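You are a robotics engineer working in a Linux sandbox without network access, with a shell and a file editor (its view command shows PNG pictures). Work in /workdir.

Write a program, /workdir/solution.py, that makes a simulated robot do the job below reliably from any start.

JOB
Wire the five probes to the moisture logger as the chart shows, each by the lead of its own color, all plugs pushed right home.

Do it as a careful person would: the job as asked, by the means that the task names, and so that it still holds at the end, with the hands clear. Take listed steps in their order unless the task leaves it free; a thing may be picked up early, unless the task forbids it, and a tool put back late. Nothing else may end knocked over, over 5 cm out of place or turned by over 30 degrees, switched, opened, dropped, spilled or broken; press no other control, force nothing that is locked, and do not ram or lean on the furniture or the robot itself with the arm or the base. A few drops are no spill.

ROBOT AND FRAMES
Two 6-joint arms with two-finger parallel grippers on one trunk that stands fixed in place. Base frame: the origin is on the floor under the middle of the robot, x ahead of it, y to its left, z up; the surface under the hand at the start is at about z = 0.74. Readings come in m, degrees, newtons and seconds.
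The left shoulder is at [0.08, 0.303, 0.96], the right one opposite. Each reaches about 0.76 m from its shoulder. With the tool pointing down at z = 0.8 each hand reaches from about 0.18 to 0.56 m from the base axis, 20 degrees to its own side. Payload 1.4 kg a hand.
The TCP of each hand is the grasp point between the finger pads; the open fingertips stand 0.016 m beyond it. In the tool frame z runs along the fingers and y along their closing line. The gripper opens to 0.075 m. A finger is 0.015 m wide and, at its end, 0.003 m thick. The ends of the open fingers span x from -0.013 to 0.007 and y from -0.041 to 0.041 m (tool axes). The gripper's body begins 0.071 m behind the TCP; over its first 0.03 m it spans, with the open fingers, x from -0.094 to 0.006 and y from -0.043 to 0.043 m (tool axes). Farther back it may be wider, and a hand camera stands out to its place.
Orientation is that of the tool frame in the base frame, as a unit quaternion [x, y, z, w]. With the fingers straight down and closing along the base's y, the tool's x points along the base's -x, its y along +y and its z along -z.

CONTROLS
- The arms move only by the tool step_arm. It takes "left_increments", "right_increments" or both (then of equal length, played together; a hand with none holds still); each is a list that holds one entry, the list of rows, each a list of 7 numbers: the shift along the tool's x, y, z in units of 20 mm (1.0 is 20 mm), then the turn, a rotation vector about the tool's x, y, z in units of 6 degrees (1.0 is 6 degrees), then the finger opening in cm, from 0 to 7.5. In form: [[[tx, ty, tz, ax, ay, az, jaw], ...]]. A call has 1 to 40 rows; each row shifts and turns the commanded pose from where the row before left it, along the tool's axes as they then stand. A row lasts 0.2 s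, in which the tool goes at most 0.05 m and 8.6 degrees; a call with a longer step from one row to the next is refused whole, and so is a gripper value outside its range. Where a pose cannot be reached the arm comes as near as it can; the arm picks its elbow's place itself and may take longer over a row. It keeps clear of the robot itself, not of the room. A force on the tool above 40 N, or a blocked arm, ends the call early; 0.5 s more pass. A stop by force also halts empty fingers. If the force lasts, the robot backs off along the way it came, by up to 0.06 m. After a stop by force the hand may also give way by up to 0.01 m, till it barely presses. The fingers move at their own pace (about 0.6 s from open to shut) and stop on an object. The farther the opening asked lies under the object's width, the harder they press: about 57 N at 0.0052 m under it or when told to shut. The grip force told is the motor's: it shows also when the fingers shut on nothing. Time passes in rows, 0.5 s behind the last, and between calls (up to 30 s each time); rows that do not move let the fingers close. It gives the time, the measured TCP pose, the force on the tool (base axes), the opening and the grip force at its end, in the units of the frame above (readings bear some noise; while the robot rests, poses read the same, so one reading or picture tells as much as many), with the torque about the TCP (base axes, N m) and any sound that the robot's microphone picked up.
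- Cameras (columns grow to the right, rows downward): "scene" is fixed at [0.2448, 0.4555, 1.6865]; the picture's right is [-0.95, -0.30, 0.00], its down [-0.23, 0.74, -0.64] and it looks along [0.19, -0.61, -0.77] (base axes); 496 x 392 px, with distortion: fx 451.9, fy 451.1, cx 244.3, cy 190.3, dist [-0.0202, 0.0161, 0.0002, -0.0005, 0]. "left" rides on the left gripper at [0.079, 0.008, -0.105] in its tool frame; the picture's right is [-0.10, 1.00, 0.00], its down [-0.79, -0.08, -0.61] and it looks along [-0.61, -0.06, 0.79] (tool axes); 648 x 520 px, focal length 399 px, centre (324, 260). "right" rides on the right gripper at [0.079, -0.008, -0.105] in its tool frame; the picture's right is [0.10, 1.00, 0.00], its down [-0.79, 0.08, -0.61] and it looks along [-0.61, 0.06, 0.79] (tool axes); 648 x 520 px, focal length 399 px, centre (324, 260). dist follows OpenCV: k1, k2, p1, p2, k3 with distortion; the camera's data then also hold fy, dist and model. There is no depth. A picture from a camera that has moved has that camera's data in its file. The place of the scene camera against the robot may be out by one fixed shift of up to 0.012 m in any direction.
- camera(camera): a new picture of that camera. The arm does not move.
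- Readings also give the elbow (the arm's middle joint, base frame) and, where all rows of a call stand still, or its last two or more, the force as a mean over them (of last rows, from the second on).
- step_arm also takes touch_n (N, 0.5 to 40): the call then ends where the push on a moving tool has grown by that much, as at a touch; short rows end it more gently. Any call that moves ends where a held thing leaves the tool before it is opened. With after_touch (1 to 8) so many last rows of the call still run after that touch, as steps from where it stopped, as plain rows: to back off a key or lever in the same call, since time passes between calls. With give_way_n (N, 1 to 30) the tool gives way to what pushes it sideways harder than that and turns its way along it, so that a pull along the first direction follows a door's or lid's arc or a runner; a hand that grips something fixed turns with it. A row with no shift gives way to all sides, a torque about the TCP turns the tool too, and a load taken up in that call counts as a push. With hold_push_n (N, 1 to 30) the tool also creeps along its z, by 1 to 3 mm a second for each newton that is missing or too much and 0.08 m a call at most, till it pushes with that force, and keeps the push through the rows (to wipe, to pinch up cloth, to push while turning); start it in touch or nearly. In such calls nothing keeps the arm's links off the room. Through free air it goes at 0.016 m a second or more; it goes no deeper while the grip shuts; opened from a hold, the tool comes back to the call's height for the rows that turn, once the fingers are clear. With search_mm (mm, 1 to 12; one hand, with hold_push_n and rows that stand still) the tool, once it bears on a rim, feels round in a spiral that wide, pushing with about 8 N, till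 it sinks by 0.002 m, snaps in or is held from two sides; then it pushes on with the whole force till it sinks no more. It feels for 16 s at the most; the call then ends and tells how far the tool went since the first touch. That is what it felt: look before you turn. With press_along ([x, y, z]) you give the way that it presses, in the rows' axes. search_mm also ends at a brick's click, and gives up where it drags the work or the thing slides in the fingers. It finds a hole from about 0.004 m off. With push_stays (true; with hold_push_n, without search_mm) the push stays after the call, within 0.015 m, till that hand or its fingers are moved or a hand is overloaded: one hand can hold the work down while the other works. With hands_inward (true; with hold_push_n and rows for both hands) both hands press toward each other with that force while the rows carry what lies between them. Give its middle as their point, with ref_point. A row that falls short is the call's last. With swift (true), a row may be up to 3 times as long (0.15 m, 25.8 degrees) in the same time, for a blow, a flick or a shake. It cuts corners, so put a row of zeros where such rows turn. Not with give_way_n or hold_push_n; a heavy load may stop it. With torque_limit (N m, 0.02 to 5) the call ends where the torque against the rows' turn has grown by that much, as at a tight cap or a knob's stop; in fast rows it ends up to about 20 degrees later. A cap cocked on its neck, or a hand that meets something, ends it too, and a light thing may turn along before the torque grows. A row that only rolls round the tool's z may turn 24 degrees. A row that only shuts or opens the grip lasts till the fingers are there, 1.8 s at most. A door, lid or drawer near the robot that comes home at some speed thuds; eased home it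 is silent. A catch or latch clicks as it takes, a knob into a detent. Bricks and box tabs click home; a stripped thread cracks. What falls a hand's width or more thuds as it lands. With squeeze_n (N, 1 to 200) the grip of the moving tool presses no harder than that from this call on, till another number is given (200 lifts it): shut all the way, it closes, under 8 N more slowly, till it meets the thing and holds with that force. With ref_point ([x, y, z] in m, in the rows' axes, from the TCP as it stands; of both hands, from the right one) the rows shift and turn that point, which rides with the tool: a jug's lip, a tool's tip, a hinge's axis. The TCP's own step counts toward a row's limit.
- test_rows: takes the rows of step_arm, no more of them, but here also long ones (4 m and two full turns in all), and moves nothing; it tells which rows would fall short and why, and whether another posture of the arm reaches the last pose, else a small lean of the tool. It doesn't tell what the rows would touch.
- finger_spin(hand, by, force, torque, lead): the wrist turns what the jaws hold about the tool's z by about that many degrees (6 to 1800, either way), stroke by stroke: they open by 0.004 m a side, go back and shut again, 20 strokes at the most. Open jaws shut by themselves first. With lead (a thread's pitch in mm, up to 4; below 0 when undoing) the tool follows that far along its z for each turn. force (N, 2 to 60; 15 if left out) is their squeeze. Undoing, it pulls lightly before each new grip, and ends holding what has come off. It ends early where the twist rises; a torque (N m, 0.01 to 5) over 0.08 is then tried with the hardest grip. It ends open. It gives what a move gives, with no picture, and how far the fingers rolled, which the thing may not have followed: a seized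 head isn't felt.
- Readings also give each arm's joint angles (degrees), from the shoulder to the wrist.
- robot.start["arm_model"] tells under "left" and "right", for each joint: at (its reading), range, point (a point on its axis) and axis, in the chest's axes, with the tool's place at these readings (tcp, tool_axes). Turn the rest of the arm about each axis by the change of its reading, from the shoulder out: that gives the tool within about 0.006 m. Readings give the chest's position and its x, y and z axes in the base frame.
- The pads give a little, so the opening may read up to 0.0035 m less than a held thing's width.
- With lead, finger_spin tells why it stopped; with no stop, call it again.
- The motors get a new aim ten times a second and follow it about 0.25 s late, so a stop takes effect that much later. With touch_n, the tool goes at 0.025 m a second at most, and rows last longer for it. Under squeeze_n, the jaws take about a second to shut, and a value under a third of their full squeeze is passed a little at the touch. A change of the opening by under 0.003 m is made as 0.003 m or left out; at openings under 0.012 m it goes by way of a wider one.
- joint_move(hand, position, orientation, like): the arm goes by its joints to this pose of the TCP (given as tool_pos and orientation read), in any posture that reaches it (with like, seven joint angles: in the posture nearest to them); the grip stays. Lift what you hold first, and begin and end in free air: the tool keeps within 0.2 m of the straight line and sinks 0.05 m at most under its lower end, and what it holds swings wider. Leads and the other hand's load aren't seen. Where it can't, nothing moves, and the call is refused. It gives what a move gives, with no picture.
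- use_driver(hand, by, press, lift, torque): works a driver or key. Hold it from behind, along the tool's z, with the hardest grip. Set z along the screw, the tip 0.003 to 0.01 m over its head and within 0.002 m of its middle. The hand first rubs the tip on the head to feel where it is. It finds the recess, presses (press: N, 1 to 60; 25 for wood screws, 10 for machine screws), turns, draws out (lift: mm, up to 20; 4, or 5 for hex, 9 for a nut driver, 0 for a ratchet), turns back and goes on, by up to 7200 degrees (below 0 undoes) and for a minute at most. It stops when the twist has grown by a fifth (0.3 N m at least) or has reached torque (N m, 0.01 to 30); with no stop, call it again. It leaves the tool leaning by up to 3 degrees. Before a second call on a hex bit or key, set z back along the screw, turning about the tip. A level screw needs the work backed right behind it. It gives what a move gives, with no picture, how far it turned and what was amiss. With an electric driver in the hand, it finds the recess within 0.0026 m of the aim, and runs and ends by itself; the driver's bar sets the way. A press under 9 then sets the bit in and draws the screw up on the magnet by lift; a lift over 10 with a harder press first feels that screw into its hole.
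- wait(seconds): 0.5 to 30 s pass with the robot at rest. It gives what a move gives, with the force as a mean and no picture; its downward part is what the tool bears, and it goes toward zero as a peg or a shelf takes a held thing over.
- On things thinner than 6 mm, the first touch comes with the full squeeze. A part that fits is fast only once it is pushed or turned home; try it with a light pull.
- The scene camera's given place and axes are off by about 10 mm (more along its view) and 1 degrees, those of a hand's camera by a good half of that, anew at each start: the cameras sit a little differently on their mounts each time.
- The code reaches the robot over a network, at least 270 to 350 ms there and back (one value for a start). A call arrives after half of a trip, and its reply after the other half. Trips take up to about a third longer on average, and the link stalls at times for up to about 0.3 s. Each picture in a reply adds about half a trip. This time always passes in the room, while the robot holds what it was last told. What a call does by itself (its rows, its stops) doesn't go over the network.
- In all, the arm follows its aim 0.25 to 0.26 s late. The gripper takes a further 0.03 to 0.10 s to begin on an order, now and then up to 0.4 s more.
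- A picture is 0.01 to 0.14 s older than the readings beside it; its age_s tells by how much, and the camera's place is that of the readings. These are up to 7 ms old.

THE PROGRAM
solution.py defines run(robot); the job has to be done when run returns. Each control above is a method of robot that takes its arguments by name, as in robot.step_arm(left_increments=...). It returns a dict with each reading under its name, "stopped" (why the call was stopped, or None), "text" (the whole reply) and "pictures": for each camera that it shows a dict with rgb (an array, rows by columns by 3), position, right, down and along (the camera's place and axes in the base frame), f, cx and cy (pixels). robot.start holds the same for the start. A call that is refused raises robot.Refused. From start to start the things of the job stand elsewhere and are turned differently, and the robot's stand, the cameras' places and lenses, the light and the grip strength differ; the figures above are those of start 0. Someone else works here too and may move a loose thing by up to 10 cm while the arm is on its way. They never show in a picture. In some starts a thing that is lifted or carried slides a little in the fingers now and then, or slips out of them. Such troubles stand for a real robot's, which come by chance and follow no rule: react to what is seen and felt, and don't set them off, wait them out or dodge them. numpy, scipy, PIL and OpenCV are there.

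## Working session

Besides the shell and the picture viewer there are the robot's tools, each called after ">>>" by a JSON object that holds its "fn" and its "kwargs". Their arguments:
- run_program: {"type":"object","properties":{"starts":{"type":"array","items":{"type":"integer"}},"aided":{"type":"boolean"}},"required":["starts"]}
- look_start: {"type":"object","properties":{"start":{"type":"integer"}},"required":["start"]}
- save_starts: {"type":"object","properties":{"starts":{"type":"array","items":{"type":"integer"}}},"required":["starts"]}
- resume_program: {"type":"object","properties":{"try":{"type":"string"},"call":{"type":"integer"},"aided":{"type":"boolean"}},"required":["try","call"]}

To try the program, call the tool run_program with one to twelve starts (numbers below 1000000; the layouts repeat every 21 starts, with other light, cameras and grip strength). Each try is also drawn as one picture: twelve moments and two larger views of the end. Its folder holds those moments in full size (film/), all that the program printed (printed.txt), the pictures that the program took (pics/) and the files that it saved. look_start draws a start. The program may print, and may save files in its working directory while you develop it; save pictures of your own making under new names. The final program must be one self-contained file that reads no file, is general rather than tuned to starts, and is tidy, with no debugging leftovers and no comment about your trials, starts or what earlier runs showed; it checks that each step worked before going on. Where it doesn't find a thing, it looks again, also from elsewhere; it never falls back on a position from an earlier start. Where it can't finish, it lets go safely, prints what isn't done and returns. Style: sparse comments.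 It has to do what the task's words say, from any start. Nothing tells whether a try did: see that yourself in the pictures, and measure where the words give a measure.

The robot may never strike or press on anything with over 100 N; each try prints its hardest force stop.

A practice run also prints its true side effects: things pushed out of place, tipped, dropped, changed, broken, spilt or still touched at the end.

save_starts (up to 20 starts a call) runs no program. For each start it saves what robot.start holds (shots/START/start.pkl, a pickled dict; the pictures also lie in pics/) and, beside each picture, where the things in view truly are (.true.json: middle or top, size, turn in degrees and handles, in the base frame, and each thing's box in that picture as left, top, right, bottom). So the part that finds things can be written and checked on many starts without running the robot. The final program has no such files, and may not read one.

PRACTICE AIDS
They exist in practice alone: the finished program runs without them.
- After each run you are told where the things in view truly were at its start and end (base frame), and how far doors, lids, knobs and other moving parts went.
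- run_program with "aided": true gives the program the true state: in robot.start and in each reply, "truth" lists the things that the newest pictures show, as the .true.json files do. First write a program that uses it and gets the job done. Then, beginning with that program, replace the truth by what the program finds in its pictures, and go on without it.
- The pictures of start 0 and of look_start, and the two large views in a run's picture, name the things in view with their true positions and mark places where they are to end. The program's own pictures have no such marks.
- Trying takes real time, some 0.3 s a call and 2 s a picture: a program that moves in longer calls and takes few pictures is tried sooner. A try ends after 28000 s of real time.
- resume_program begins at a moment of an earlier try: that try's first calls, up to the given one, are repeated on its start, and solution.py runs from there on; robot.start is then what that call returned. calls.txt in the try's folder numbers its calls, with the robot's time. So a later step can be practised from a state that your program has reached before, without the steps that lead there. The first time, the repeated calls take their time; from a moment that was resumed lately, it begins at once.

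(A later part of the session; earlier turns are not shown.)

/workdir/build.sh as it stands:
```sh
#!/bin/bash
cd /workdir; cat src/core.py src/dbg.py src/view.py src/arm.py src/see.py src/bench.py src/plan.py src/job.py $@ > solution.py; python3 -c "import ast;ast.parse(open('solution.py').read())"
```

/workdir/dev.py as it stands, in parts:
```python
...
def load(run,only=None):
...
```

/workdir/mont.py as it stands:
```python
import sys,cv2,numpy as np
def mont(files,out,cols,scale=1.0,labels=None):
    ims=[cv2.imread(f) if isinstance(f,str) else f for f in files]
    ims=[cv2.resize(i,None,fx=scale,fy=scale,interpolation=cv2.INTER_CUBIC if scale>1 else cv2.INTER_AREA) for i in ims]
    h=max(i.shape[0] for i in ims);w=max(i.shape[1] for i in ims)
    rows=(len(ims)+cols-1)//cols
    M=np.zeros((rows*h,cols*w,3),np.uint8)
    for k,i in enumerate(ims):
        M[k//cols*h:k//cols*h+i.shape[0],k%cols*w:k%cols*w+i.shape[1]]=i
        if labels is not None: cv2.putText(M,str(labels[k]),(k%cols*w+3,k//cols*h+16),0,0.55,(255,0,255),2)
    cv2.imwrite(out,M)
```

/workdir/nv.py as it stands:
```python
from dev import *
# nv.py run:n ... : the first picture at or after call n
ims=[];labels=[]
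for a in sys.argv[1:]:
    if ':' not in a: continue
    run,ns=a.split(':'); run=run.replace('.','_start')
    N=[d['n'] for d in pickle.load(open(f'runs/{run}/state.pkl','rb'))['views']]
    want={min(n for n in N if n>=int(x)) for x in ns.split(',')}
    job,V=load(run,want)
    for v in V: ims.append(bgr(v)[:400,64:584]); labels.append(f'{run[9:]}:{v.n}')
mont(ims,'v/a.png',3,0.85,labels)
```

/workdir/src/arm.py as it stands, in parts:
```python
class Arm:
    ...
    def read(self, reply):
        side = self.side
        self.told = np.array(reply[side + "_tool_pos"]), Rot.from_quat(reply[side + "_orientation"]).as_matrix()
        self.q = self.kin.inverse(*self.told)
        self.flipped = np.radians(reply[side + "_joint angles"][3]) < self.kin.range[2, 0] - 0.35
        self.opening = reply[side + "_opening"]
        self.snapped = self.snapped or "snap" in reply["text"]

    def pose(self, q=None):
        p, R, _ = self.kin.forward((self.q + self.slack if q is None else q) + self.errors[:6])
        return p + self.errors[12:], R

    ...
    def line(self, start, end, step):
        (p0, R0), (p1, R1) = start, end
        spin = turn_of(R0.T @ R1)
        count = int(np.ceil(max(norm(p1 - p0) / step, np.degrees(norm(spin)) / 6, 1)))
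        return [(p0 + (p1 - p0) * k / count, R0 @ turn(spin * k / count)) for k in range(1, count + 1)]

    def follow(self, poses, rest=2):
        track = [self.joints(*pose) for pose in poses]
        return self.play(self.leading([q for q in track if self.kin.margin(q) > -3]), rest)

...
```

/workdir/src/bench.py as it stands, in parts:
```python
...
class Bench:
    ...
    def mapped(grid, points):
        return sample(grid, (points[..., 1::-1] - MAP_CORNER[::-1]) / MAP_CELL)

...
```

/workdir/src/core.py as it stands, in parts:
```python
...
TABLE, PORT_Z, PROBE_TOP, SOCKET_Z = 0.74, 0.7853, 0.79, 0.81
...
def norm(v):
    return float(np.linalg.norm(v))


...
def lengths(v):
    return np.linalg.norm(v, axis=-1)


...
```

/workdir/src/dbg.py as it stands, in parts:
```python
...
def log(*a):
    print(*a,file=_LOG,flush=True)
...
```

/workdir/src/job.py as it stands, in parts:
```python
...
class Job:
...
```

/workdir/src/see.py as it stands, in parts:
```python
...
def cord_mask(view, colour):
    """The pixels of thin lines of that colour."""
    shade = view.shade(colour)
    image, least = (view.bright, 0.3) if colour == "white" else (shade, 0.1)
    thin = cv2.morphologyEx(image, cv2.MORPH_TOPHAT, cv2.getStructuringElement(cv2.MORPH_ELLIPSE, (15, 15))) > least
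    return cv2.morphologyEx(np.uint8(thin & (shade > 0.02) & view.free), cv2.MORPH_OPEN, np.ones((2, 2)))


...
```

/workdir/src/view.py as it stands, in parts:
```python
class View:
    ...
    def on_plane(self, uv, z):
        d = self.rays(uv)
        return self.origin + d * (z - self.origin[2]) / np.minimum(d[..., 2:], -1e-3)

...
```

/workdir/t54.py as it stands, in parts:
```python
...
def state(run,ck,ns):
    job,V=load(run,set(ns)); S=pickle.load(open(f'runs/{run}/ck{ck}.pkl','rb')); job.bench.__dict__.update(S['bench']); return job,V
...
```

View /workdir/runs/040_start47/film.png

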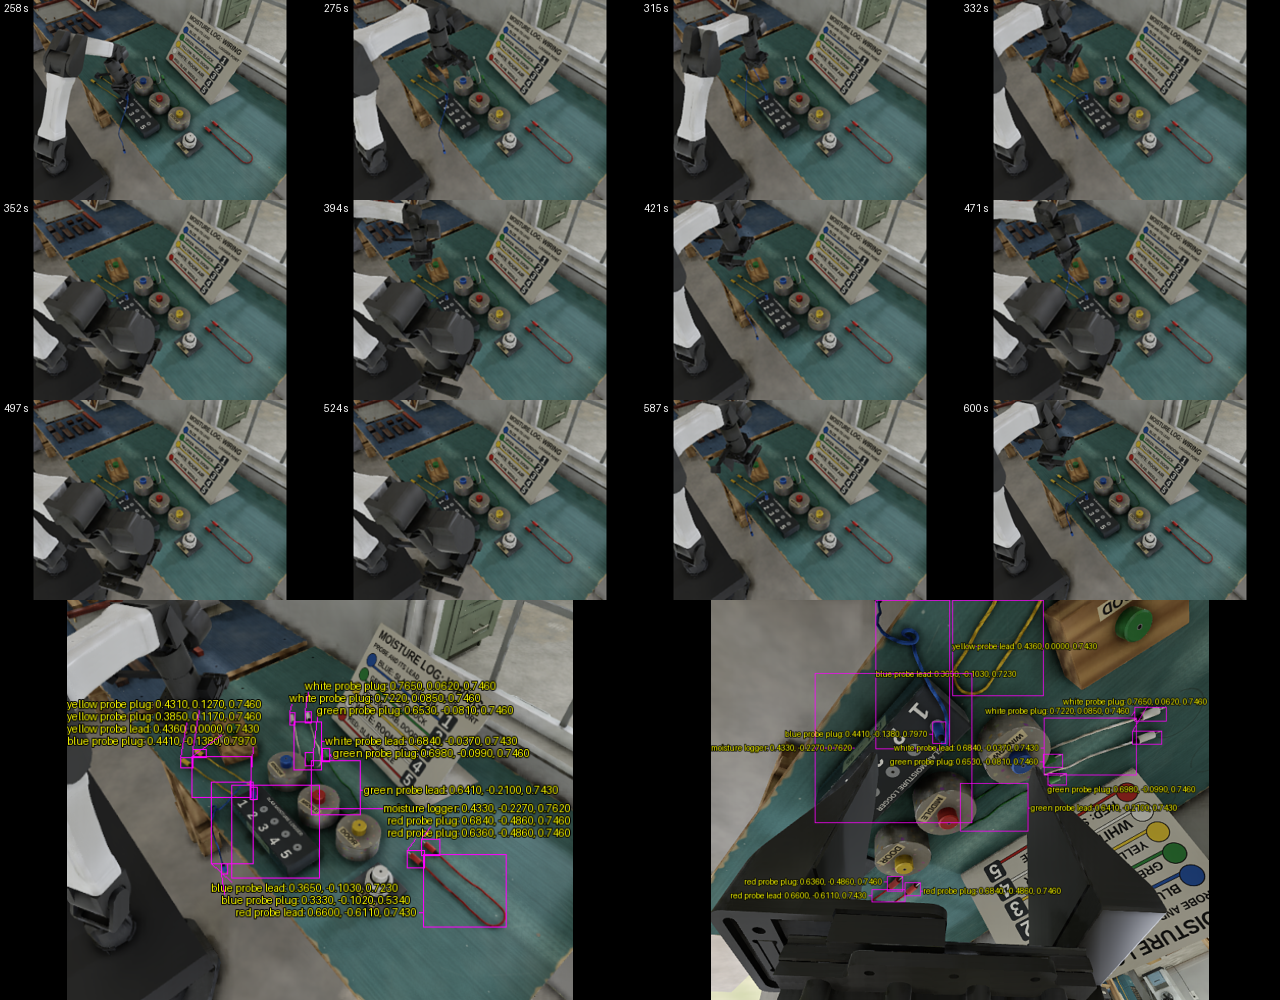

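```bash
cd /workdir && ls runs/034_start47/*.pkl; awk '/CHECKPOINT/{n++} n==1' runs/034_start47/log.txt | cut -c1-200 | head -90; cat t52.py; python3 t52.py 2>&1 | tail -60
```

```text
runs/034_start47/ck103.pkl
runs/034_start47/ck1052.pkl
runs/034_start47/ck1082.pkl
runs/034_start47/ck1108.pkl
runs/034_start47/ck1126.pkl
runs/034_start47/ck1148.pkl
runs/034_start47/ck1200.pkl
runs/034_start47/ck1255.pkl
runs/034_start47/ck1294.pkl
runs/034_start47/ck139.pkl
runs/034_start47/ck174.pkl
runs/034_start47/ck196.pkl
runs/034_start47/ck234.pkl
runs/034_start47/ck271.pkl
runs/034_start47/ck307.pkl
runs/034_start47/ck329.pkl
runs/034_start47/ck366.pkl
runs/034_start47/ck399.pkl
runs/034_start47/ck509.pkl
runs/034_start47/ck55.pkl
runs/034_start47/ck559.pkl
runs/034_start47/ck607.pkl
runs/034_start47/ck627.pkl
runs/034_start47/ck631.pkl
runs/034_start47/ck680.pkl
runs/034_start47/ck736.pkl
runs/034_start47/ck767.pkl
runs/034_start47/ck771.pkl
runs/034_start47/ck776.pkl
runs/034_start47/ck798.pkl
runs/034_start47/ck978.pkl
runs/034_start47/ck985.pkl
runs/034_start47/state.pkl
CHECKPOINT 55
#57 right t 170.2 p [ 395.5 -472.7  908.5] lag [ 0.   1.2 -1.5  0.8 -0.5 -0.5] F [-7.4  4.  -2.9] open 75.0 0.0 elbow 76.2 76.2 
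#58 pic right p [ 395.5 -472.7  908.5]
  lid 58 0.59 [ 0.6 -0.2] share 0.22
located blue [ 378.7 -491.4  746.5][-30.8  95.1] [ 424.6 -475.8  746.5][-31.5  94.9] 1 views TRUE [ 386. -487.  746.]90 [ 431. -472.  746.]90
    option right [ 378.7 -491.4  746.5] seat 0.6 22 grasp 0.0 usual 2.2 extra 0.7
    option right [ 424.6 -475.8  746.5] seat 0.6 22 grasp 0.0 usual 2.2 extra 0.3
plan blue port 0.3
grasp right 0.0065 [ 424.6 -475.8  746.5] cost 0.0 [-0.  0. 15.] 0.031
#60 right t 176.3 p [ 429.9 -494.5  815.9] lag [ 0.4  1.2 -1.  -0.8 -0.8  0.8] F [-9.1  5.5  0.6] open 31.0 0.0 elbow 56.1 56.2 
#61 pic right p [ 429.9 -494.5  815.9]
  seen 61 (array([0.2, 1.1, 0. ]), array([-31.8,  94.8]))
#62 right t 178.7 p [ 426.8 -482.9  780.3] lag [ 0.3  1.4  0.2 -0.5 -0.7  0.6] F [ 0.6 -1.7  1.7] open 31.0 0.0 elbow 63.3 63.5 
#63 pic right p [ 426.8 -482.9  780.3]
  seen 63 (array([-0.1, -0.2,  0. ]), array([-32.1,  94.7]))
#64 right t 180.6 p [ 424.5 -481.6  769.8] lag [ 0.3  0.8  0.3 -1.4 -0.7 -0.4] F [-5.7  3.3  1. ] open 31.0 0.1 elbow 63.4 63.3 
#65 right t 182.2 p [ 429.7 -484.1  768.5] lag [ 0.3 -0.8  0.5 -0.8  0.   0.6] F [ 1.9 -2.9 -1.3] open 31.0 0.1 elbow 63.3 63.6 
#66 right t 184.0 p [ 427.2 -480.   756.6] lag [ 0.2  1.8  0.4 -0.6 -0.1  0.6] F [ 1.2 -1.7  4.1] open 31.0 0.0 elbow 65.5 65.7 
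#67 right t 185.4 p [ 426.6 -480.9  756.7] lag [ 0.2  2.3 -0.  -0.2  0.1  0.1] F [-4.6  2.9  5.4] open 31.0 0.1 elbow 65.5 65.5 
  off [-1.5 -0.2 -0.6]
#68 right t 187.7 p [ 423.  -480.3  756.4] lag [ 0.1  2.1  0.2 -1.1 -0.5  0.2] F [-8.5  4.7  6.1] open 12.1 17.6 elbow 65.4 65.3 
#69 right t 188.9 p [ 422.8 -480.4  756.4] lag [ 0.2  2.3 -0.1 -0.9 -0.5  0.1] F [-8.8  4.8  5.8] open 11.5 51.7 elbow 65.4 65.6 
  off3 [ 0.1 -3.6  0.1]
#70 right t 191.3 p [ 429.2 -495.7  810.1] lag [-0.4 -1.3 -1.5  1.1 -0.9 -0.8] F [-1.   2.2 -2.9] open 11.5 51.2 elbow 55.7 55.7 
  holds True 0.0115
#71 pic right p [ 430.5 -493.1  810.1]
  held 71 blue alpha 70.0 [2.7 0.2] score 8.8 TRUE 75
wall [ 424.2 -346.2  749. ] [  2.2 100. ] [15.] goal 22 deeper 0
#72 right t 196.4 p [ 422.8 -388.9  831.6] lag [ 0.5  0.7  0.8 -0.7  0.8  0.8] F [ 2.2 -0.1  2.3] open 11.5 51.4 elbow 102.4 102.4 
#73 right t 198.0 p [ 418.5 -382.6  773.1] lag [ 0.4  0.8  1.1 -2.2  0.6  0.7] F [-0.6 -0.4  2.6] open 11.5 51.5 elbow 106.9 106.9 
#74 right t 199.3 p [ 420.9 -383.2  771.1] lag [ 0.4  0.8  0.6 -0.8  0.7  0.7] F [ 0.7 -1.7  1.9] open 12.4 5.6 elbow 107.4 107.4 
#75 right t 201.9 p [ 421.8 -364.1  783.4] lag [ 0.2 -1.5 -1.   0.8 -3.  -0.5] F [-1.2 -0.6 -4.4] open 12.7 4.7 elbow 106.9 106.8 
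  stage [10.   2.4 12.5]
#76 right t 204.3 p [ 422.4 -363.1  790.3] lag [ 0.4  1.4 -1.4  1.2 -3.6 -0.6] F [-6.1  1.1 -0.4] open 12.7 5.2 elbow 104.3 104.3 
  stage [12.4  3.4 -1. ]
#77 right t 206.4 p [ 422.2 -356.5  789.9] lag [ 1.   1.3  0.6  0.9 -3.3  0.5] F [-1.7 -2.6  2.5] open 12.7 4.7 elbow 104.4 104.4 
  stage [15.8 -3.3 -1.4]
#78 right t 207.5 p [ 423.6 -362.7  792.1] lag [-0.5  1.  -0.8  0.2 -1.5 -1. ] F [-6.4  1.9  0.4] open 12.7 4.6 elbow 103.4 103.3 
#79 right t 208.7 p [ 424.2 -359.9  793.4] lag [-0.1  1.  -0.7  0.1 -0.6 -0.4] F [-3.6  1.8  0.5] open 11.8 53.3 elbow 103.2 103.2 
#80 right t 210.7 p [ 420.3 -387.1  856. ] lag [-0.1 -0.8 -1.3  0.5  0.7 -0.5] F [-0.3  0.9 -3.2] open 11.8 53.2 elbow 96.4 96.4 
#81 pic right p [ 420.3 -387.1  856. ]
  held 81 blue alpha 24.0 [-0.3  0.2] score 10.3 TRUE -28/26
hoist [ 414.1 -404.9  740. ] [ 403.6 -554.6  740. ] 16.2 [ -78.5 -107.7]
#82 right t 219.4 p [ 421.9 -387.9 1381.6] lag [-0.   0.8 -1.5 -0.5 -0.2  0.8] F [-2.3  3.  -8.8] open 11.8 53.4 elbow 46.2 46.3 
#83 right t 224.1 p [ 449.  -561.5 1384.7] lag [ 0.   0.7 -0.9 -1.6  0.9  0.9] F [-2.6  2.9 -6. ] open 11.8 52.9 elbow 47.3 47.6 
#84 right t 228.3 p [ 448.6 -559.  1197.1] lag [ 0.7 -0.4  0.6  0.3  1.  -0.2] F [ 1.8 -2.6  3.4] open 11.8 52.9 elbow 48.9 49.0 
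#85 right t 235.3 p [ 428.6 -112.   903.6] lag [ 0.2  1.2 -1.7 -0.4  0.6  0.8] F [-7.7 -3.6 -2. ] open 11.8 52.4 elbow 81.9 82.0 
#86 right t 238.4 p [ 430.1 -129.8  844.4] lag [ 0.1  1.4  0.4 -0.4  0.9 -0.6] F [-0.2  0.7  2.8] open 11.8 52.9 elbow 87.0 87.1 
#87 pic right p [ 430.1 -129.8  844.4]
  lid 87 0.66 [ 3.2 -0.8] share 0.7
  held 87 blue alpha 26.0 [-0.  -0.2] score 10.1 TRUE 21/26
  hole 87 [-0.3 -2.   0. ] seat 1.9 true [0.442, -0.138, 0.83] tilt 3 yaw -57.0
#88 right t 240.6 p [ 439.2 -137.   833.2] lag [-0.3  1.4  0.2 -0.4  0.7 -0.5] F [-0.3 -0.6  3. ] open 11.8 52.8 elbow 87.4 87.3 
#89 right t 242.0 p [ 434.9 -135.4  824.6] lag [-0.1  2.3 -0.3 -0.   0.1 -0.1] F [-5.2 -3.3  3.7] open 11.8 52.7 elbow 87.4 87.4 
#90 right t 243.4 p [ 434.9 -135.   824.4] lag [-0.1  2.8 -0.4  0.2 -0.  -0.1] F [-3.6 -2.2  5.6] open 11.8 53.6 elbow 87.3 87.5 
#91 pic right p [ 434.9 -135.   824.4]
  offset 91 [7.5 2.8] score 0.89 shift [-1.1  1.7] tip [ 3.3 -1.   2.7] true [0.448, -0.145, 0.811] tilt 3 yaw -57.0
#92 right t 245.3 p [ 435.7 -134.4  827. ] lag [-0.1 -1.5  0.1 -0.3 -0.1 -0.1] F [ 4.4  4.1 -1.8] open 11.8 53.0 elbow 87.3 87.3 
  steer [  6.4 -20.7]
#93 right t 247.3 p [ 430.3 -130.   825.7] lag [-0.1 -0.1 -0.2  0.6 -0.6  0.1] F [-0.3  0.  -0.7] open 11.8 53.2 elbow 87.3 87.3 
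  steer [-0.1  0.6]
#94 right t 248.8 p [ 430.2 -129.6  824.9] lag [-0.1  1.5 -0.3  0.2  0.1 -0. ] F [-2.1 -0.6  2. ] open 11.8 53.1 elbow 87.3 87.4 
#95 pic right p [ 430.2 -129.6  824.9]
  offset 95 [0.1 0.3] score 0.89 shift [-1.1  2.5] tip [-2.1  5.4  3.1] true [0.443, -0.14, 0.811] tilt 5 yaw -57.0
#96 right t 251.0 p [ 428.1 -128.1  816.6] lag [-0.1  3.8  1.8  0.3 -1.8  0.1] F [ 0.9  0.  11.8] open 11.8 53.1 elbow 88.3 88.3 
  pressed -8.4
#97 pic right p [ 428.1 -128.1  816.6]
  offset 97 [-8.5 -0.3] score 0.84 shift [-2.9  4.6] tip [-4.5  7.1 -5.3] true [0.442, -0.14, 0.804] tilt 5 yaw -57.0
#98 right t 252.9 p [ 428.1 -127.8  815.4] lag [-0.   5.4  3.2 -1.1 -2.8  0.3] F [ 0.2  0.7 18.2] open 11.8 52.6 elbow 88.4 88.3 
  push 16 0 0 False
#99 right t 254.4 p [ 426.1 -128.3  813.3] lag [-0.1  6.9  3.7 -1.3 -3.4  0.4] F [ 0.1  0.7 24. ] open 11.8 53.1 elbow 88.8 88.7 
  push 21 0 0 False
#100 right t 255.8 p [ 424.8 -126.5  806.8] lag [-0.   6.3  3.6  0.6 -3.   0.7] F [ 1.4 -0.3 20.7] open 11.8 53.4 elbow 88.7 88.8 ['heard: snap']
  push 21 -3 0 True
#101 right t 257.2 p [ 428.  -126.5  810.9] lag [-0.1  0.4  0.3 -0.1 -0.7 -0.2] F [1.4 1.5 3. ] open 11.8 52.7 elbow 88.4 88.5 
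  pushed True depth 13.8
SEATED blue port
#102 right t 258.5 p [ 427.5 -126.2  810.7] lag [-0.   0.4  0.2  0.  -0.4 -0.1] F [-2.9 -0.4  0.3] open 23.6 0.0 elbow 88.4 88.6 
#103 right t 260.3 p [ 428.3 -126.3  857.7] lag [ 0.  -1.4 -1.2  1.2 -0.4  0. ] F [-1.   0.3 -3.4] open 23.6 0.1 elbow 83.4 83.5 
import re,glob,pickle,numpy as np,sys
from dev import *
def nums(s): return [float(x) for x in re.findall(r'-?\d+\.?\d*(?:e-?\d+)?',s)]
rows=[]
for d in sorted(glob.glob('runs/02[3-9]*')+glob.glob('runs/03*')):
    try: L=open(d+'/log.txt').read().split('\n'); S=pickle.load(open(d+'/state.pkl','rb'))
    except Exception as e: continue
    b=Bench(); b.__dict__.update(S['bench'])
    h=None; seated=False
    for l in L:
        t=l.strip()
        if t.startswith('hoist'): h=nums(t); seated=False
        if t.startswith('SEATED') and 'port' in t: seated=t.split()[1]
        if t.startswith('located') and seated and h and 'TRUE' in t:
            T=re.findall(r'\[([^\]]*)\](\d+)',t.split('TRUE')[1])
            T=[np.array(nums(a)) for a,_ in T]; T=[p for p in T if abs(p[2]-797)>3]
            if not T: continue
            a,e=np.array(h[:3]),np.array(h[3:6]); out=unit(e-a); side=np.cross(UP,out); side*=np.sign(side[0])
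            p=T[0]; hole=a-270*out
            print(d[5:],seated.ljust(6),'out',np.round(out[:2],2),'along %4d side %4d z %d'%((p-hole)@out,(p-hole)@side,p[2]),'rolls',h[-2:],'bed rim %d'%(1000*b.mapped(b.ground,(a+e)/2000)),'rim %d'%(1000*b.mapped(b.ground,p/1000)),'clear %d'%(1000*b.clearance(at_height(p/1000,TABLE))))
            seated=False
026_start0 yellow out [0. 1.] along  306 side  -18 z 750 rolls [62.3, 84.5] bed rim 95 rim 77 clear 97
026_start0 blue   out [0. 1.] along  284 side   -6 z 747 rolls [-68.9, 69.1] bed rim 89 rim 87 clear 96
026_start0 white  out [ 0. -1.] along  294 side   14 z 750 rolls [64.1, -87.4] bed rim 95 rim 110 clear 42
026_start0 green  out [0. 1.] along  317 side  -17 z 747 rolls [38.1, 79.4] bed rim 99 rim 82 clear 97
026_start0 red    out [ 0.1 -1. ] along  267 side    1 z 747 rolls [-70.3, -72.6] bed rim 94 rim 115 clear 55
026_start1 blue   out [-0.1 -1. ] along  319 side   23 z 750 rolls [-80.5, -107.7] bed rim 81 rim 106 clear 41
026_start1 yellow out [-0.1 -1. ] along  304 side    0 z 747 rolls [-85.8, -107.7] bed rim 63 rim 67 clear 54
026_start1 white  out [-0.  1.] along  271 side    6 z 747 rolls [50.3, 78.9] bed rim 89 rim 98 clear 85
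026_start1 red    out [-0.1 -1. ] along  273 side    0 z 747 rolls [-84.6, -98.2] bed rim 74 rim 80 clear 53
026_start1 green  out [-0.  1.] along  215 side  -85 z 747 rolls [-85.0, 65.8] bed rim 88 rim 11 clear 145
026_start10 blue   out [-0. -1.] along  325 side    7 z 750 rolls [-69.9, -107.7] bed rim 77 rim 86 clear 83
026_start10 yellow out [-0. -1.] along  287 side   -3 z 748 rolls [-72.5, -100.5] bed rim 75 rim 77 clear 65
026_start10 white  out [-0.1 -1. ] along  307 side   -2 z 747 rolls [61.5, -96.4] bed rim 69 rim 69 clear 59
026_start10 green  out [-0.  1.] along  277 side    4 z 747 rolls [60.9, 74.5] bed rim 82 rim 93 clear 70
026_start10 red    out [-0.1 -1. ] along  304 side    7 z 747 rolls [-68.9, -84.3] bed rim 71 rim 84 clear 72
026_start12 blue   out [ 0. -1.] along  289 side   85 z 746 rolls [-80.0, -107.7] bed rim 99 rim 183 clear 31
026_start12 yellow out [-0. -1.] along  309 side   14 z 747 rolls [-79.9, -106.1] bed rim 88 rim 104 clear 64
026_start15 blue   out [ 0. -1.] along  330 side   12 z 750 rolls [-62.9, -104.7] bed rim 97 rim 112 clear 79
026_start15 yellow out [ 0. -1.] along  267 side   -6 z 748 rolls [-65.2, -90.6] bed rim 91 rim 82 clear 93
026_start15 green  out [ 0. -1.] along  275 side   16 z 750 rolls [39.7, -102.6] bed rim 90 rim 107 clear 62
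026_start15 white  out [ 0. -1.] along  272 side   49 z 747 rolls [-68.0, -90.8] bed rim 94 rim 140 clear 36
026_start15 red    out [-0. -1.] along  230 side    6 z 747 rolls [-71.1, -86.4] bed rim 85 rim 97 clear 79
026_start3 blue   out [-0. -1.] along  331 side    0 z 750 rolls [-77.1, -107.7] bed rim 76 rim 79 clear 87
026_start3 yellow out [-0. -1.] along  315 side   33 z 746 rolls [-79.1, -107.7] bed rim 74 rim 107 clear 30
026_start3 green  out [-0.  1.] along  290 side  -38 z 747 rolls [-23.9, 69.1] bed rim 83 rim 46 clear 117
026_start3 red    out [-0. -1.] along  350 side   22 z 747 rolls [-89.1, -94.0] bed rim 71 rim 94 clear 84
026_start3 white  out [-0. -1.] along  322 side  -10 z 747 rolls [48.5, -101.7] bed rim 73 rim 67 clear 70
032_start1 yellow out [-0.  1.] along  315 side  -17 z 747 rolls [-81.3, 76.9] bed rim 91 rim 74 clear 95
032_start1 white  out [-0.  1.] along  289 side   -8 z 747 rolls [50.6, 82.1] bed rim 90 rim 83 clear 99
033_start1 yellow out [-0.  1.] along  275 side  -22 z 750 rolls [-81.6, 76.9] bed rim 91 rim 71 clear 107
034_start44 blue   out [-0. -1.] along  314 side   15 z 750 rolls [-67.4, -107.7] bed rim 98 rim 110 clear 68
034_start44 yellow out [-0. -1.] along  290 side   -9 z 748 rolls [-67.6, -96.3] bed rim 93 rim 85 clear 85
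034_start44 green  out [-0.  1.] along  321 side   -9 z 747 rolls [60.4, 79.9] bed rim 86 rim 80 clear 89
034_start44 red    out [ 0.1 -1. ] along  219 side   35 z 747 rolls [-68.5, -70.4] bed rim 122 rim 169 clear 8
034_start44 white  out [ 0. -1.] along  267 side    2 z 747 rolls [-67.7, -84.3] bed rim 116 rim 117 clear 61
034_start47 blue   out [-0.1 -1. ] along   84 side  -91 z 488 rolls [-78.5, -107.7] bed rim 75 rim 4 clear 19
034_start47 yellow out [ 0. -1.] along  269 side   28 z 747 rolls [-71.1, -100.1] bed rim 77 rim 103 clear 23
034_start47 red    out [ 0.1 -1. ] along  292 side  -48 z 747 rolls [-71.8, -83.2] bed rim 96 rim 43 clear 133
034_start47 green  out [0. 1.] along  232 side  -33 z 747 rolls [-71.8, 70.7] bed rim 70 rim 36 clear 89
034_start47 white  out [ 0. -1.] along  295 side    0 z 747 rolls [60.5, -92.6] bed rim 78 rim 79 clear 76
034_start54 blue   out [ 0. -1.] along  323 side   26 z 750 rolls [-77.8, -107.7] bed rim 102 rim 128 clear 59
034_start54 yellow out [-0. -1.] along  285 side   28 z 750 rolls [57.2, -106.0] bed rim 90 rim 119 clear 48
034_start54 white  out [-0. -1.] along  294 side   20 z 750 rolls [57.4, -99.2] bed rim 90 rim 113 clear 66
034_start54 red    out [-0. -1.] along  322 side   19 z 747 rolls [-78.1, -92.3] bed rim 90 rim 90 clear 112
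034_start54 green  out [-0.  1.] along  306 side   -6 z 747 rolls [57.4, 71.6] bed rim 90 rim 86 clear 64
036_start47 yellow out [-0. -1.] along  299 side   38 z 747 rolls [56.8, -103.2] bed rim 82 rim 124 clear 33
```

```bash
cd /workdir && cat > src/e30.py <<'EOF'


def _spot(job, tag, n):
    for _ in range(n):
        r = job.robot.camera(camera='scene')
        log('SPOT', tag, r.get('t'), [(np.array(t['centre']) * 1000, t['tilt']) for t in r.get('truth', []) if t['name'] == 'blue probe plug'])


def _convey(self, arm, *stages):
    for k, poses in enumerate(stages):
        arm.follow([pose for a, b in zip([arm.pose()] + poses, poses) for pose in arm.line(a, b, 0.022)], 4)
        _spot(self, k, (8, 5, 12, 1)[k])
    raise SystemError('done')


Job.convey = _convey
EOF
./build.sh src/e30.py; echo "{'resume':'/workdir/runs/034_start47/ck55.pkl','limit':220,'only':['blue']}" > param
```

```text
(no output)
```

>>> {"fn": "resume_program", "kwargs": {"try": "034_start47", "call": 55, "aided": true}}

```text
start 47: the program crashed; ended at 243 s after 53 calls; force stops 0; side effects: ml blue lead b is still touched; picture: runs/041_start47/film.png
truly, at the start (base frame, m): blue probe lead middle [0.448, -0.598, 0.743]; blue probe plug middle [0.386, -0.487, 0.746], turned 25.0 degrees; blue probe plug middle [0.431, -0.472, 0.746], turned 49.0 degrees; green probe lead middle [0.641, -0.21, 0.743]; green probe plug middle [0.653, -0.081, 0.746], turned 154.0 degrees; green probe plug middle [0.698, -0.099, 0.746], turned 152.0 degrees; yellow probe lead middle [0.436, 0.0, 0.743]; yellow probe plug middle [0.385, 0.117, 0.746], turned 45.0 degrees; yellow probe plug middle [0.431, 0.127, 0.746], turned 24.0 degrees; white probe lead middle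 [0.684, -0.037, 0.743]; white probe plug middle [0.722, 0.085, 0.746], turned 125.0 degrees; white probe plug middle [0.765, 0.062, 0.746], turned 138.0 degrees; red probe lead middle [0.66, -0.611, 0.743]; red probe plug middle [0.636, -0.486, 0.746], turned 39.0 degrees; red probe plug middle [0.684, -0.486, 0.746], turned 170.0 degrees; long walnut block middle [0.402, 0.645, 0.749], turned -91.0 degrees
truly, at the end (base frame, m): blue probe lead middle [0.452, -0.273, 0.833]; blue probe plug middle [0.404, -0.462, 0.75], turned 147.0 degrees; blue probe plug middle [0.437, -0.113, 0.889], turned -71.0 degrees; green probe lead middle [0.641, -0.21, 0.743]; green probe plug middle [0.653, -0.081, 0.746], turned 154.0 degrees; green probe plug middle [0.698, -0.099, 0.746], turned 152.0 degrees; yellow probe lead middle [0.436, 0.0, 0.743]; yellow probe plug middle [0.385, 0.117, 0.746], turned 45.0 degrees; yellow probe plug middle [0.431, 0.127, 0.746], turned 24.0 degrees; white probe lead middle [0.684, -0.037, 0.743]; white probe plug middle [0.722, 0.085, 0.746], turned 125.0 degrees; white probe plug middle [0.765, 0.062, 0.746], turned 138.0 degrees; red probe lead middle [0.66, -0.611, 0.743]; red probe plug middle [0.636, -0.486, 0.746], turned 39.0 degrees; red probe plug middle [0.684, -0.486, 0.746], turned 170.0 degrees; moisture logger middle [0.433, -0.227, 0.762], turned -92.0 degrees
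Traceback (most recent call last):
  File "solution.py", line 2186, in run
    job.wire(colour)
    ~~~~~~~~^^^^^^^^
  File "solution.py", line 2150, in wire
    moves = 0 if self.advance(colour, self.open_ends(colour)[0], 9 + 4 * moves) else moves + 1
                 ~~~~~~~~~~~~^^^^^^^^^^^^^^^^^^^^^^^^^^^^^^^^^^^^^^^^^^^^^^^^^^
  File "solution.py", line 2120, in advance
    self.plug_in(colour, end, grasp, goal)
    ~~~~~~~~~~~~^^^^^^^^^^^^^^^^^^^^^^^^^^
  File "solution.py", line 2101, in plug_in
    ready = self.hoist(arm, lay)
  File "solution.py", line 1865, in hoist
    return self.convey(arm, glide(arm, (p, roll_of(arm)), (at_height(p, HOIST_Z), lay.roll), 16),
           ~~~~~~~~~~~^^^^^^^^^^^^^^^^^^^^^^^^^^^^^^^^^^^^^^^^^^^^^^^^^^^^^^^^^^^^^^^^^^^^^^^^^^^
  File "solution.py", line 2210, in _convey
    raise SystemError('done')
SystemError: done
```

```bash
cd /workdir && grep -E 'SPOT|^#(8|9|10)[0-9] right|hoist' runs/041_start47/log.txt | cut -c1-170
```

```text
hoist [ 414.1 -404.9  740. ] [ 403.7 -553.1  740. ] 18.2 [ -77.6 -107.7]
SPOT 0 None [(array([ 419., -471.,  994.]), 6), (array([ 438., -398., 1383.]), 83)]
SPOT 0 None [(array([ 414., -463.,  994.]), 5), (array([ 438., -398., 1383.]), 83)]
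SPOT 0 None [(array([ 411., -458.,  993.]), 4), (array([ 438., -398., 1383.]), 83)]
SPOT 0 None [(array([ 408., -455.,  993.]), 3), (array([ 438., -398., 1383.]), 83)]
SPOT 0 None [(array([ 407., -452.,  993.]), 3), (array([ 438., -398., 1383.]), 83)]
SPOT 0 None [(array([ 405., -450.,  993.]), 3), (array([ 438., -398., 1382.]), 83)]
SPOT 0 None [(array([ 404., -448.,  993.]), 2), (array([ 438., -398., 1382.]), 83)]
SPOT 0 None [(array([ 404., -447.,  993.]), 2), (array([ 438., -398., 1382.]), 83)]
#88 right t 223.4 p [ 450.9 -557.8 1388.8] lag [-0.4  0.7 -0.8 -0.9  0.5  0.4] F [-2.1  1.9 -4.4] open 11.8 52.7 elbow 47.5 47.7 
SPOT 1 None [(array([ 413., -576.,  995.]), 6), (array([ 462., -569., 1388.]), 90)]
SPOT 1 None [(array([ 414., -585.,  995.]), 4), (array([ 462., -569., 1388.]), 90)]
SPOT 1 None [(array([ 415., -590.,  994.]), 4), (array([ 462., -569., 1388.]), 90)]
SPOT 1 None [(array([ 415., -593.,  994.]), 3), (array([ 462., -569., 1388.]), 90)]
SPOT 1 None [(array([ 416., -596.,  994.]), 3), (array([ 462., -569., 1388.]), 90)]
#94 right t 229.9 p [ 450.2 -556.1 1187.6] lag [ 0.3  1.2 -1.8  1.   0.5 -0.6] F [-6.2  4.9 -9.8] open 11.8 52.8 elbow 46.9 46.8 
SPOT 2 None [(array([ 396., -591.,  804.]), 2), (array([ 458., -566., 1175.]), 52)]
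SPOT 2 None [(array([ 396., -590.,  804.]), 2), (array([ 458., -566., 1175.]), 52)]
SPOT 2 None [(array([ 396., -590.,  804.]), 2), (array([ 458., -566., 1175.]), 52)]
SPOT 2 None [(array([ 395., -590.,  804.]), 2), (array([ 458., -566., 1175.]), 52)]
SPOT 2 None [(array([ 395., -590.,  804.]), 2), (array([ 458., -566., 1176.]), 52)]
SPOT 2 None [(array([ 395., -589.,  804.]), 2), (array([ 458., -566., 1176.]), 52)]
SPOT 2 None [(array([ 395., -589.,  804.]), 2), (array([ 458., -566., 1176.]), 52)]
SPOT 2 None [(array([ 395., -589.,  805.]), 2), (array([ 458., -566., 1176.]), 52)]
SPOT 2 None [(array([ 395., -589.,  805.]), 2), (array([ 458., -566., 1176.]), 52)]
SPOT 2 None [(array([ 395., -589.,  805.]), 2), (array([ 458., -566., 1176.]), 52)]
SPOT 2 None [(array([ 395., -589.,  805.]), 2), (array([ 458., -565., 1176.]), 52)]
SPOT 2 None [(array([ 395., -589.,  805.]), 2), (array([ 458., -565., 1176.]), 52)]
#107 right t 242.6 p [ 429.9 -113.8  905.5] lag [ 0.5  1.  -1.  -1.1  0.5  0.8] F [-8.  -3.7 -1.9] open 11.8 52.9 elbow 81.1 81.2 
SPOT 3 None [(array([ 404., -462.,  750.]), 69), (array([ 437., -113.,  889.]), 24)]
```

```bash
cd /workdir && python3 - <<'EOF'
import pickle
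S=pickle.load(open('runs/034_start47/state.pkl','rb'))
for v in S['views']:
    if 80<v['n']<108:
        print(v['n'],[(t['name'][11:],t.get('centre'),t.get('tilt'), t.get('size')) for t in v['truth'] if 'blue' in t['name']])
EOF
python3 nv.py 034.47:81,87,91,95,97,105
```

```text
81 [('lead', [0.36, -0.443, 0.711], None, None), ('plug', [0.339, -0.436, 0.492], 2, [0.013, 0.013, 0.052]), ('plug', [0.425, -0.389, 0.838], 27, [0.013, 0.013, 0.052])]
87 [('lead', [0.43, -0.316, 0.799], None, None), ('plug', [0.337, -0.502, 0.746], 89, [0.013, 0.013, 0.052]), ('plug', [0.442, -0.138, 0.83], 3, [0.013, 0.013, 0.052])]
91 [('lead', [0.37, -0.206, 0.715], None, None), ('plug', [0.342, -0.201, 0.505], 2, [0.013, 0.013, 0.052]), ('plug', [0.448, -0.145, 0.811], 3, [0.013, 0.013, 0.052])]
95 [('lead', [0.367, -0.206, 0.712], None, None), ('plug', [0.339, -0.209, 0.501], 2, [0.013, 0.013, 0.052]), ('plug', [0.443, -0.14, 0.811], 5, [0.013, 0.013, 0.052])]
97 [('lead', [0.366, -0.206, 0.708], None, None), ('plug', [0.338, -0.209, 0.497], 2, [0.013, 0.013, 0.052]), ('plug', [0.442, -0.14, 0.804], 5, [0.013, 0.013, 0.052])]
105 [('lead', [0.36, -0.206, 0.7], None, None), ('plug', [0.336, -0.213, 0.488], 2, [0.013, 0.013, 0.052]), ('plug', [0.441, -0.138, 0.797], 1, [0.013, 0.013, 0.052])]
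107 [('lead', [0.36, -0.206, 0.7], None, None), ('plug', [0.336, -0.213, 0.488], 2, [0.013, 0.013, 0.052]), ('plug', [0.441, -0.138, 0.797], 1, [0.013, 0.013, 0.052])]
```

View /workdir/v/a.png

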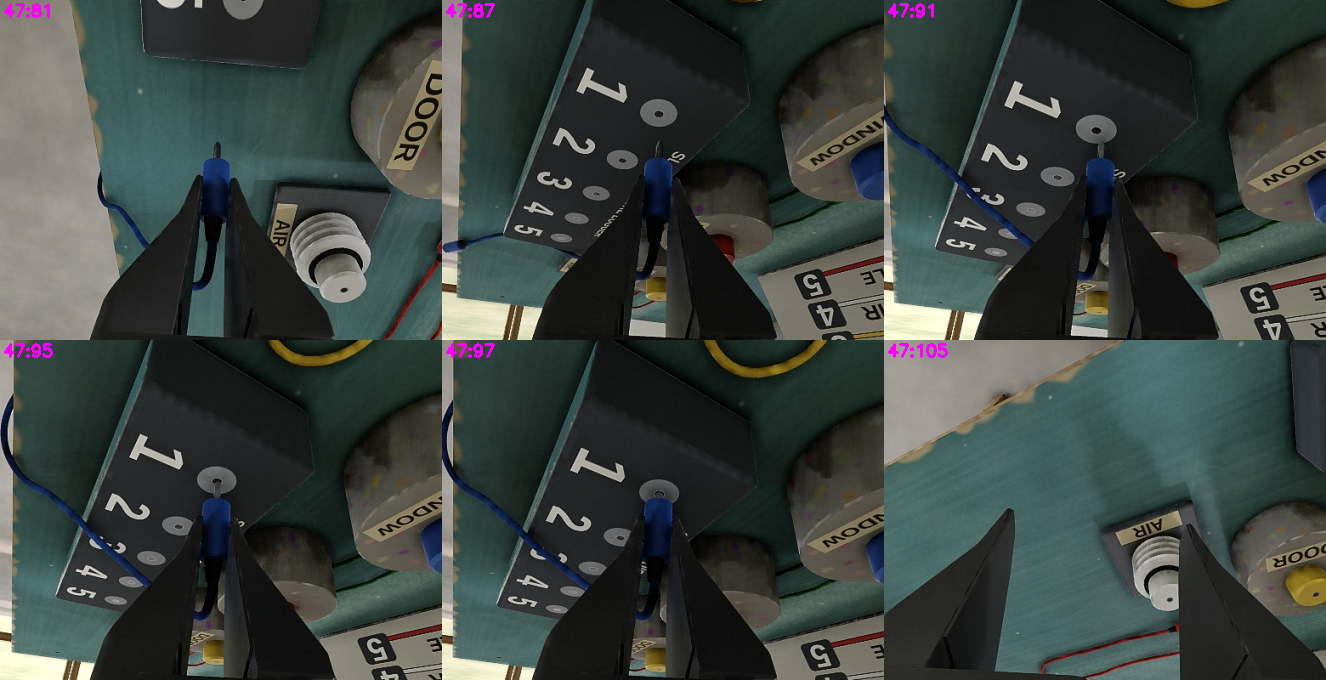

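```bash
cd /workdir && cat dev.py; cat > t55.py <<'EOF'
import re,glob,pickle,numpy as np,sys
from dev import *
def nums(s): return [float(x) for x in re.findall(r'-?\d+\.?\d*(?:e-?\d+)?',s)]
for d in sorted(glob.glob('runs/026*')+glob.glob('runs/034*')):
    L=open(d+'/log.txt').read().split('\n')
    eps=[];cur=None
    for l in L:
        t=l.strip()
        if t.startswith('plan '): w=t.split(); cur=[w[1],w[2],[]]; eps.append(cur)
        if t.startswith(('hole ','offset ')): cur[2].append(int(t.split()[1]))
    eps=[e for e in eps if e[1]=='port' and e[2]]
    want={n for e in eps for n in e[2][:3]}
    job,V=load(d[5:],want); V={v.n:v for v in V}; b=job.bench
    for c,_,ns in eps:
        out=[]
        for n in ns[:3]:
            v=V[n]
            uv=np.argwhere(cord_mask(v,c))[:,::-1]
            P=v.on_plane(uv,TABLE)
            g=b.mapped(b.ground,P); near=(lengths(P-v.origin)<0.6)&(P[:,0]<b.logger[0])
            tr=[t['centre'] for t in v.truth if t['name']==c+' probe plug' and norm(np.array(t['centre'])-v.p)>0.06]
            out.append('%d: %3d %3d %3d (true rim %s)'%(n,(near&(abs(g)<0.01)).sum(),(near&(g>0.01)&(g<0.03)).sum(),(near&(g<-0.01)&(g>-0.04)).sum(), ['%d'%(1000*b.mapped(b.ground,np.array(t))) for t in tr]))
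        print(d[5:],c.ljust(6),' | '.join(out))
EOF
python3 t55.py
```

```text
import pickle,glob,time,sys,json,os
from mont import mont
OFFLINE=True
for _f in ('core','dbg','view','arm','see','bench','plan','job'): exec(compile(open(f'/workdir/src/{_f}.py').read(),f'/workdir/src/{_f}.py','exec'))
def bgr(v): return v.rgb[...,::-1].copy()
def dots(im,uv,c=(0,255,255),r=1):
    for p in np.reshape(uv,(-1,2)):
        if np.all(np.abs(p)<3000): cv2.circle(im,(int(round(p[0]*8)),int(round(p[1]*8))),int(r*8),c,-1,cv2.LINE_AA,3)
class Fake:
    Refused=Exception
def load(run,only=None):
    run=run if run.startswith('runs') else 'runs/'+run
    S=pickle.load(open(run+'/state.pkl','rb')); r=Fake(); r.start=S['start']; job=Job(r)
    for a in job.arms:
        a.errors=np.r_[S['errors'][a.side],0,0,0][:15]; p,R=a.told; pic=r.start['pictures'][a.side]
        a.mount=S['mounts'][a.side] if 'mounts' in S else (R.T@(pic['position']-p),R.T@camera_axes(pic))
    job.bench.__dict__.update(S['bench']); views=[]
    files=sorted(glob.glob(run+'/pics/*.png'),key=lambda f:int(os.path.basename(f).split('_')[0])); files=[f for f in files if '/000_' not in f and 'scene' not in f]
    files=files[-len(S['views']):]
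    for d,f in zip(S['views'],files):
        if only is not None and d['n'] not in only: continue
        a=job.arms[d['side']=='right']; a.opening=d['opening']; a.q=d['q']; a.held=d.get('held')
        v=View(dict(d['picture'],rgb=cv2.imread(f)[...,::-1]),a); v.n=d['n']; v.truth=d['truth']; v.file=f; views.append(v)
    return job,views
def load_rec(s):
    f=f'v/rec{s}.pkl'
    r=Fake(); r.start=pickle.load(open(f'shots/{s}/start.pkl','rb')); job=Job(r); views=[]
    for k,e in enumerate(pickle.load(open(f'runs/012_start{s}/rec.pkl','rb'))):
        a=job.arms[e['side']=='right']; a.opening=e['opening']; v=View(e['pic'],a); v.n=k; v.truth=e['truth']; views.append(v)
    b=job.bench
    if not os.path.exists(f):
        sights=[(v,find_rings(v),find_sockets(v)) for v in views]
        for v,rings,_ in sights:
            P=v.on_plane(rings,PORT_Z); row=row_of_ports(P)
            if row is not None: b.set_ports(P[row])
        tips=[]
        for a in job.arms:
            own=[v for v in views[:12] if v.arm is a]; tips.append((own[0],find_fingertips(own)))
        b.guess_sockets(sights)
        for l in(True,False): b.calibrate(job.arms,tips,sights,l)
        pickle.dump((b.logger,b.sockets,[a.errors for a in job.arms]),open(f,'wb'))
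    b.logger,b.sockets,E=pickle.load(open(f,'rb'))
    for a,e in zip(job.arms,E): a.errors=e
    for v in views: v.place()
    return job,views
def mosaic(job,V,z=0.743,cell=0.0015):
    y0=job.bench.logger[1]
    xs=np.arange(0.85,0.22,-cell); ys=np.arange(y0+0.62,y0-0.55,-cell)
    P=np.dstack(np.meshgrid(xs,ys,[z],indexing='ij')); best=np.zeros(P.shape[:2]); im=np.zeros(P.shape,np.uint8)
    for v in V:
        d=v.origin-P; w=d[...,2]/lengths(d)*v.shows(P); m=w>best; best[m]=w[m]; im[m]=sample(bgr(v),v.project(P))[m]
    return im,lambda p:np.stack([(ys[0]-p[...,1])/cell,(xs[0]-p[...,0])/cell],-1)
BGR=dict(blue=(255,120,0),green=(0,255,0),yellow=(0,255,255),white=(255,255,255),red=(0,0,255))
def draw_bench(job,im,px):
    b=job.bench
    xs=np.arange(0.22,0.85,0.002); ys=np.arange(-1,1,0.002); P=np.dstack(np.meshgrid(xs,ys,[TABLE+0.02],indexing='ij'))
    dots(im,px(P[abs(b.clearance(P))<0.0008]),(255,0,255),0.5); dots(im,px(P[abs(b.mapped(b.ground,P))<0.0015]),(255,255,0),0.5)
def truth_job(s):
    r=Fake(); r.start=pickle.load(open(f'shots/{s}/start.pkl','rb')); job=Job(r); b=job.bench
    T={}
    for c in ('left','right','scene'):
        for t in json.load(open(f'shots/{s}/pics/000_{c}.true.json'))['things']: T[(t['name'],tuple(t['centre']))]=t
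    T=list(T.values()); return job,T
026_start0 yellow 98:   0   0   0 (true rim ['76']) | 102:   0   0   0 (true rim ['76']) | 108:   0   0   0 (true rim ['75'])
026_start0 blue   221:   0   0   0 (true rim ['87']) | 225:   0   0   0 (true rim ['88']) | 232:   0   0   0 (true rim ['87'])
026_start0 white  436:   4   0   0 (true rim ['112']) | 440:   0   0   0 (true rim ['111']) | 444:   4   0   0 (true rim ['111'])
026_start0 green  593:   0   0   0 (true rim ['83']) | 597:   0   0   0 (true rim ['85']) | 602:   0   0   0 (true rim ['85'])
026_start0 red    839: 507 196 484 (true rim ['110']) | 843: 117 217 860 (true rim ['109']) | 851: 122 201 907 (true rim ['109'])
026_start1 blue   88:   0 114   0 (true rim ['101']) | 92:   0 259   0 (true rim ['104']) | 99:   0 242   0 (true rim ['104'])
026_start1 yellow 282:   0   0   0 (true rim ['71']) | 286:   0   1   0 (true rim ['76']) | 293:   0  37  14 (true rim ['76'])
026_start1 white  427: 197 265   4 (true rim ['101']) | 431: 228 263 211 (true rim ['101']) | 438: 259 306 211 (true rim ['101'])
026_start1 red    605: 844 582   0 (true rim ['76']) | 609: 544 289 1049 (true rim ['84']) | 615: 402 185 1200 (true rim ['86'])
026_start1 green  735:   0   0   0 (true rim ['98']) | 739:   0   0   0 (true rim ['88']) | 743:   0   0   0 (true rim ['78'])
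026_start10 blue   97:   0 185   0 (true rim ['73']) | 101:   7 394   0 (true rim ['76']) | 108:  16 390   0 (true rim ['76'])
026_start10 yellow 273:   0   0   0 (true rim ['68']) | 277:   0 236   0 (true rim ['72']) | 281:   0 432   0 (true rim ['71'])
026_start10 white  417:   0   0   0 (true rim ['63']) | 421:   0   0   0 (true rim ['64']) | 426:   0   0   0 (true rim ['64'])
026_start10 green  598: 319 465   0 (true rim ['81']) | 602: 335 494 312 (true rim ['82']) | 608: 326 506 269 (true rim ['82'])
026_start10 red    986: 356 333  14 (true rim ['74']) | 990: 242 334 378 (true rim ['76']) | 997: 246 290 375 (true rim ['76'])
026_start12 blue   90:   0   0   0 (true rim ['173']) | 94:   0   2   0 (true rim ['175']) | 98:   0   0   0 (true rim ['182'])
026_start12 yellow 472:   0   0   0 (true rim ['104']) | 476:   0   0   0 (true rim ['104']) | 481:   0   0   0 (true rim ['104'])
026_start15 blue   91:   0  34   0 (true rim ['108']) | 96:   0 286   0 (true rim ['110']) | 98:   0 327   0 (true rim ['111'])
026_start15 yellow 340:   0  44   0 (true rim ['84']) | 344:   0 136   0 (true rim ['83']) | 348:   3  76   0 (true rim ['82'])
026_start15 green  526: 417 380 300 (true rim ['98']) | 530: 316 363 219 (true rim ['108']) | 534:   0   0   0 (true rim ['114'])
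026_start15 white  753:  77 297   0 (true rim ['112']) | 757:  58 444  26 (true rim ['112']) | 761:   0   0   0 (true rim ['135'])
026_start15 red    1248:   0   0   0 (true rim ['103']) | 1252:   0   0   0 (true rim ['104']) | 1256:   0   0   0 (true rim ['105'])
026_start3 blue   90:   0  60   0 (true rim ['76']) | 94:   0 387   0 (true rim ['78']) | 98:   0 372   0 (true rim ['78'])
026_start3 yellow 290:   0   0   0 (true rim ['108']) | 294:   0   0   0 (true rim ['107']) | 301:   0   0   0 (true rim ['107'])
026_start3 green  434:   0   0   0 (true rim ['70']) | 438:   0   0   0 (true rim ['49']) | 442:   0   0   0 (true rim ['47'])
026_start3 red    625:   0   0   0 (true rim ['57']) | 629:   0   0   0 (true rim ['67']) | 633:   0   0   0 (true rim ['69'])
026_start3 white  775:   0   4   0 (true rim ['67']) | 779:   0  45   0 (true rim ['69']) | 786:   0  37   0 (true rim ['69'])
034_start44 blue   88:   0  36   0 (true rim ['106']) | 92:   0 151   0 (true rim ['108']) | 99:   0 175   0 (true rim ['108'])
034_start44 yellow 244:   0   0   0 (true rim ['86']) | 248:   0   0   0 (true rim ['85']) | 255:   0   0   0 (true rim ['85'])
034_start44 green  333:   0  80   0 (true rim ['65']) | 337:   0  21   0 (true rim ['67']) | 343:   0  40   0 (true rim ['84'])
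034_start44 red    569:   0   0   0 (true rim ['160']) | 573:   0 546   0 (true rim ['167']) | 580:   0 957   0 (true rim ['170'])
034_start44 white  794:   0   0   0 (true rim ['116']) | 798:  10  51   0 (true rim ['115']) | 802:   0   0   0 (true rim ['120'])
034_start47 blue   87: 127  75 101 (true rim ['-1']) | 91: 643 355 190 (true rim ['12']) | 95: 569 305 176 (true rim ['7'])
034_start47 yellow 435:   0   0   0 (true rim ['104']) | 439:   0   0   0 (true rim ['122']) | 443:   0   0   0 (true rim ['122'])
034_start47 yellow 540: 466 417   0 (true rim ['110']) | 544: 626 335   1 (true rim ['110']) | 551: 528 356   6 (true rim ['110'])
034_start47 red    662:   0  81   0 (true rim ['53']) | 666:   0 507   0 (true rim ['51']) | 673:   0 572   0 (true rim ['51'])
034_start47 green  830:   0   0   0 (true rim ['72']) | 834:   0   0   0 (true rim ['55']) | 838:   0   0  35 (true rim ['41'])
034_start47 white  1182:   0 395   0 (true rim ['87']) | 1186:   0 525   0 (true rim ['86']) | 1193:   0 731   0 (true rim ['86'])
034_start54 blue   85:   0   0   0 (true rim ['121']) | 89:   0   0   0 (true rim ['124']) | 96:   0   0   0 (true rim ['125'])
034_start54 yellow 213:   0   0   0 (true rim ['111']) | 218:   0   0   0 (true rim ['117']) | 220:   0   0   0 (true rim ['117'])
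034_start54 white  327:   0   0   0 (true rim ['113']) | 331:   0   0   0 (true rim ['113']) | 338:   0   0   0 (true rim ['113'])
034_start54 red    450:  50 325   0 (true rim ['83']) | 454: 223 308   0 (true rim ['84']) | 457: 217 311   0 (true rim ['84'])
034_start54 green  588:   0   0   0 (true rim ['91']) | 592:   0   0   0 (true rim ['94']) | 597:   0   0   0 (true rim ['94'])
```

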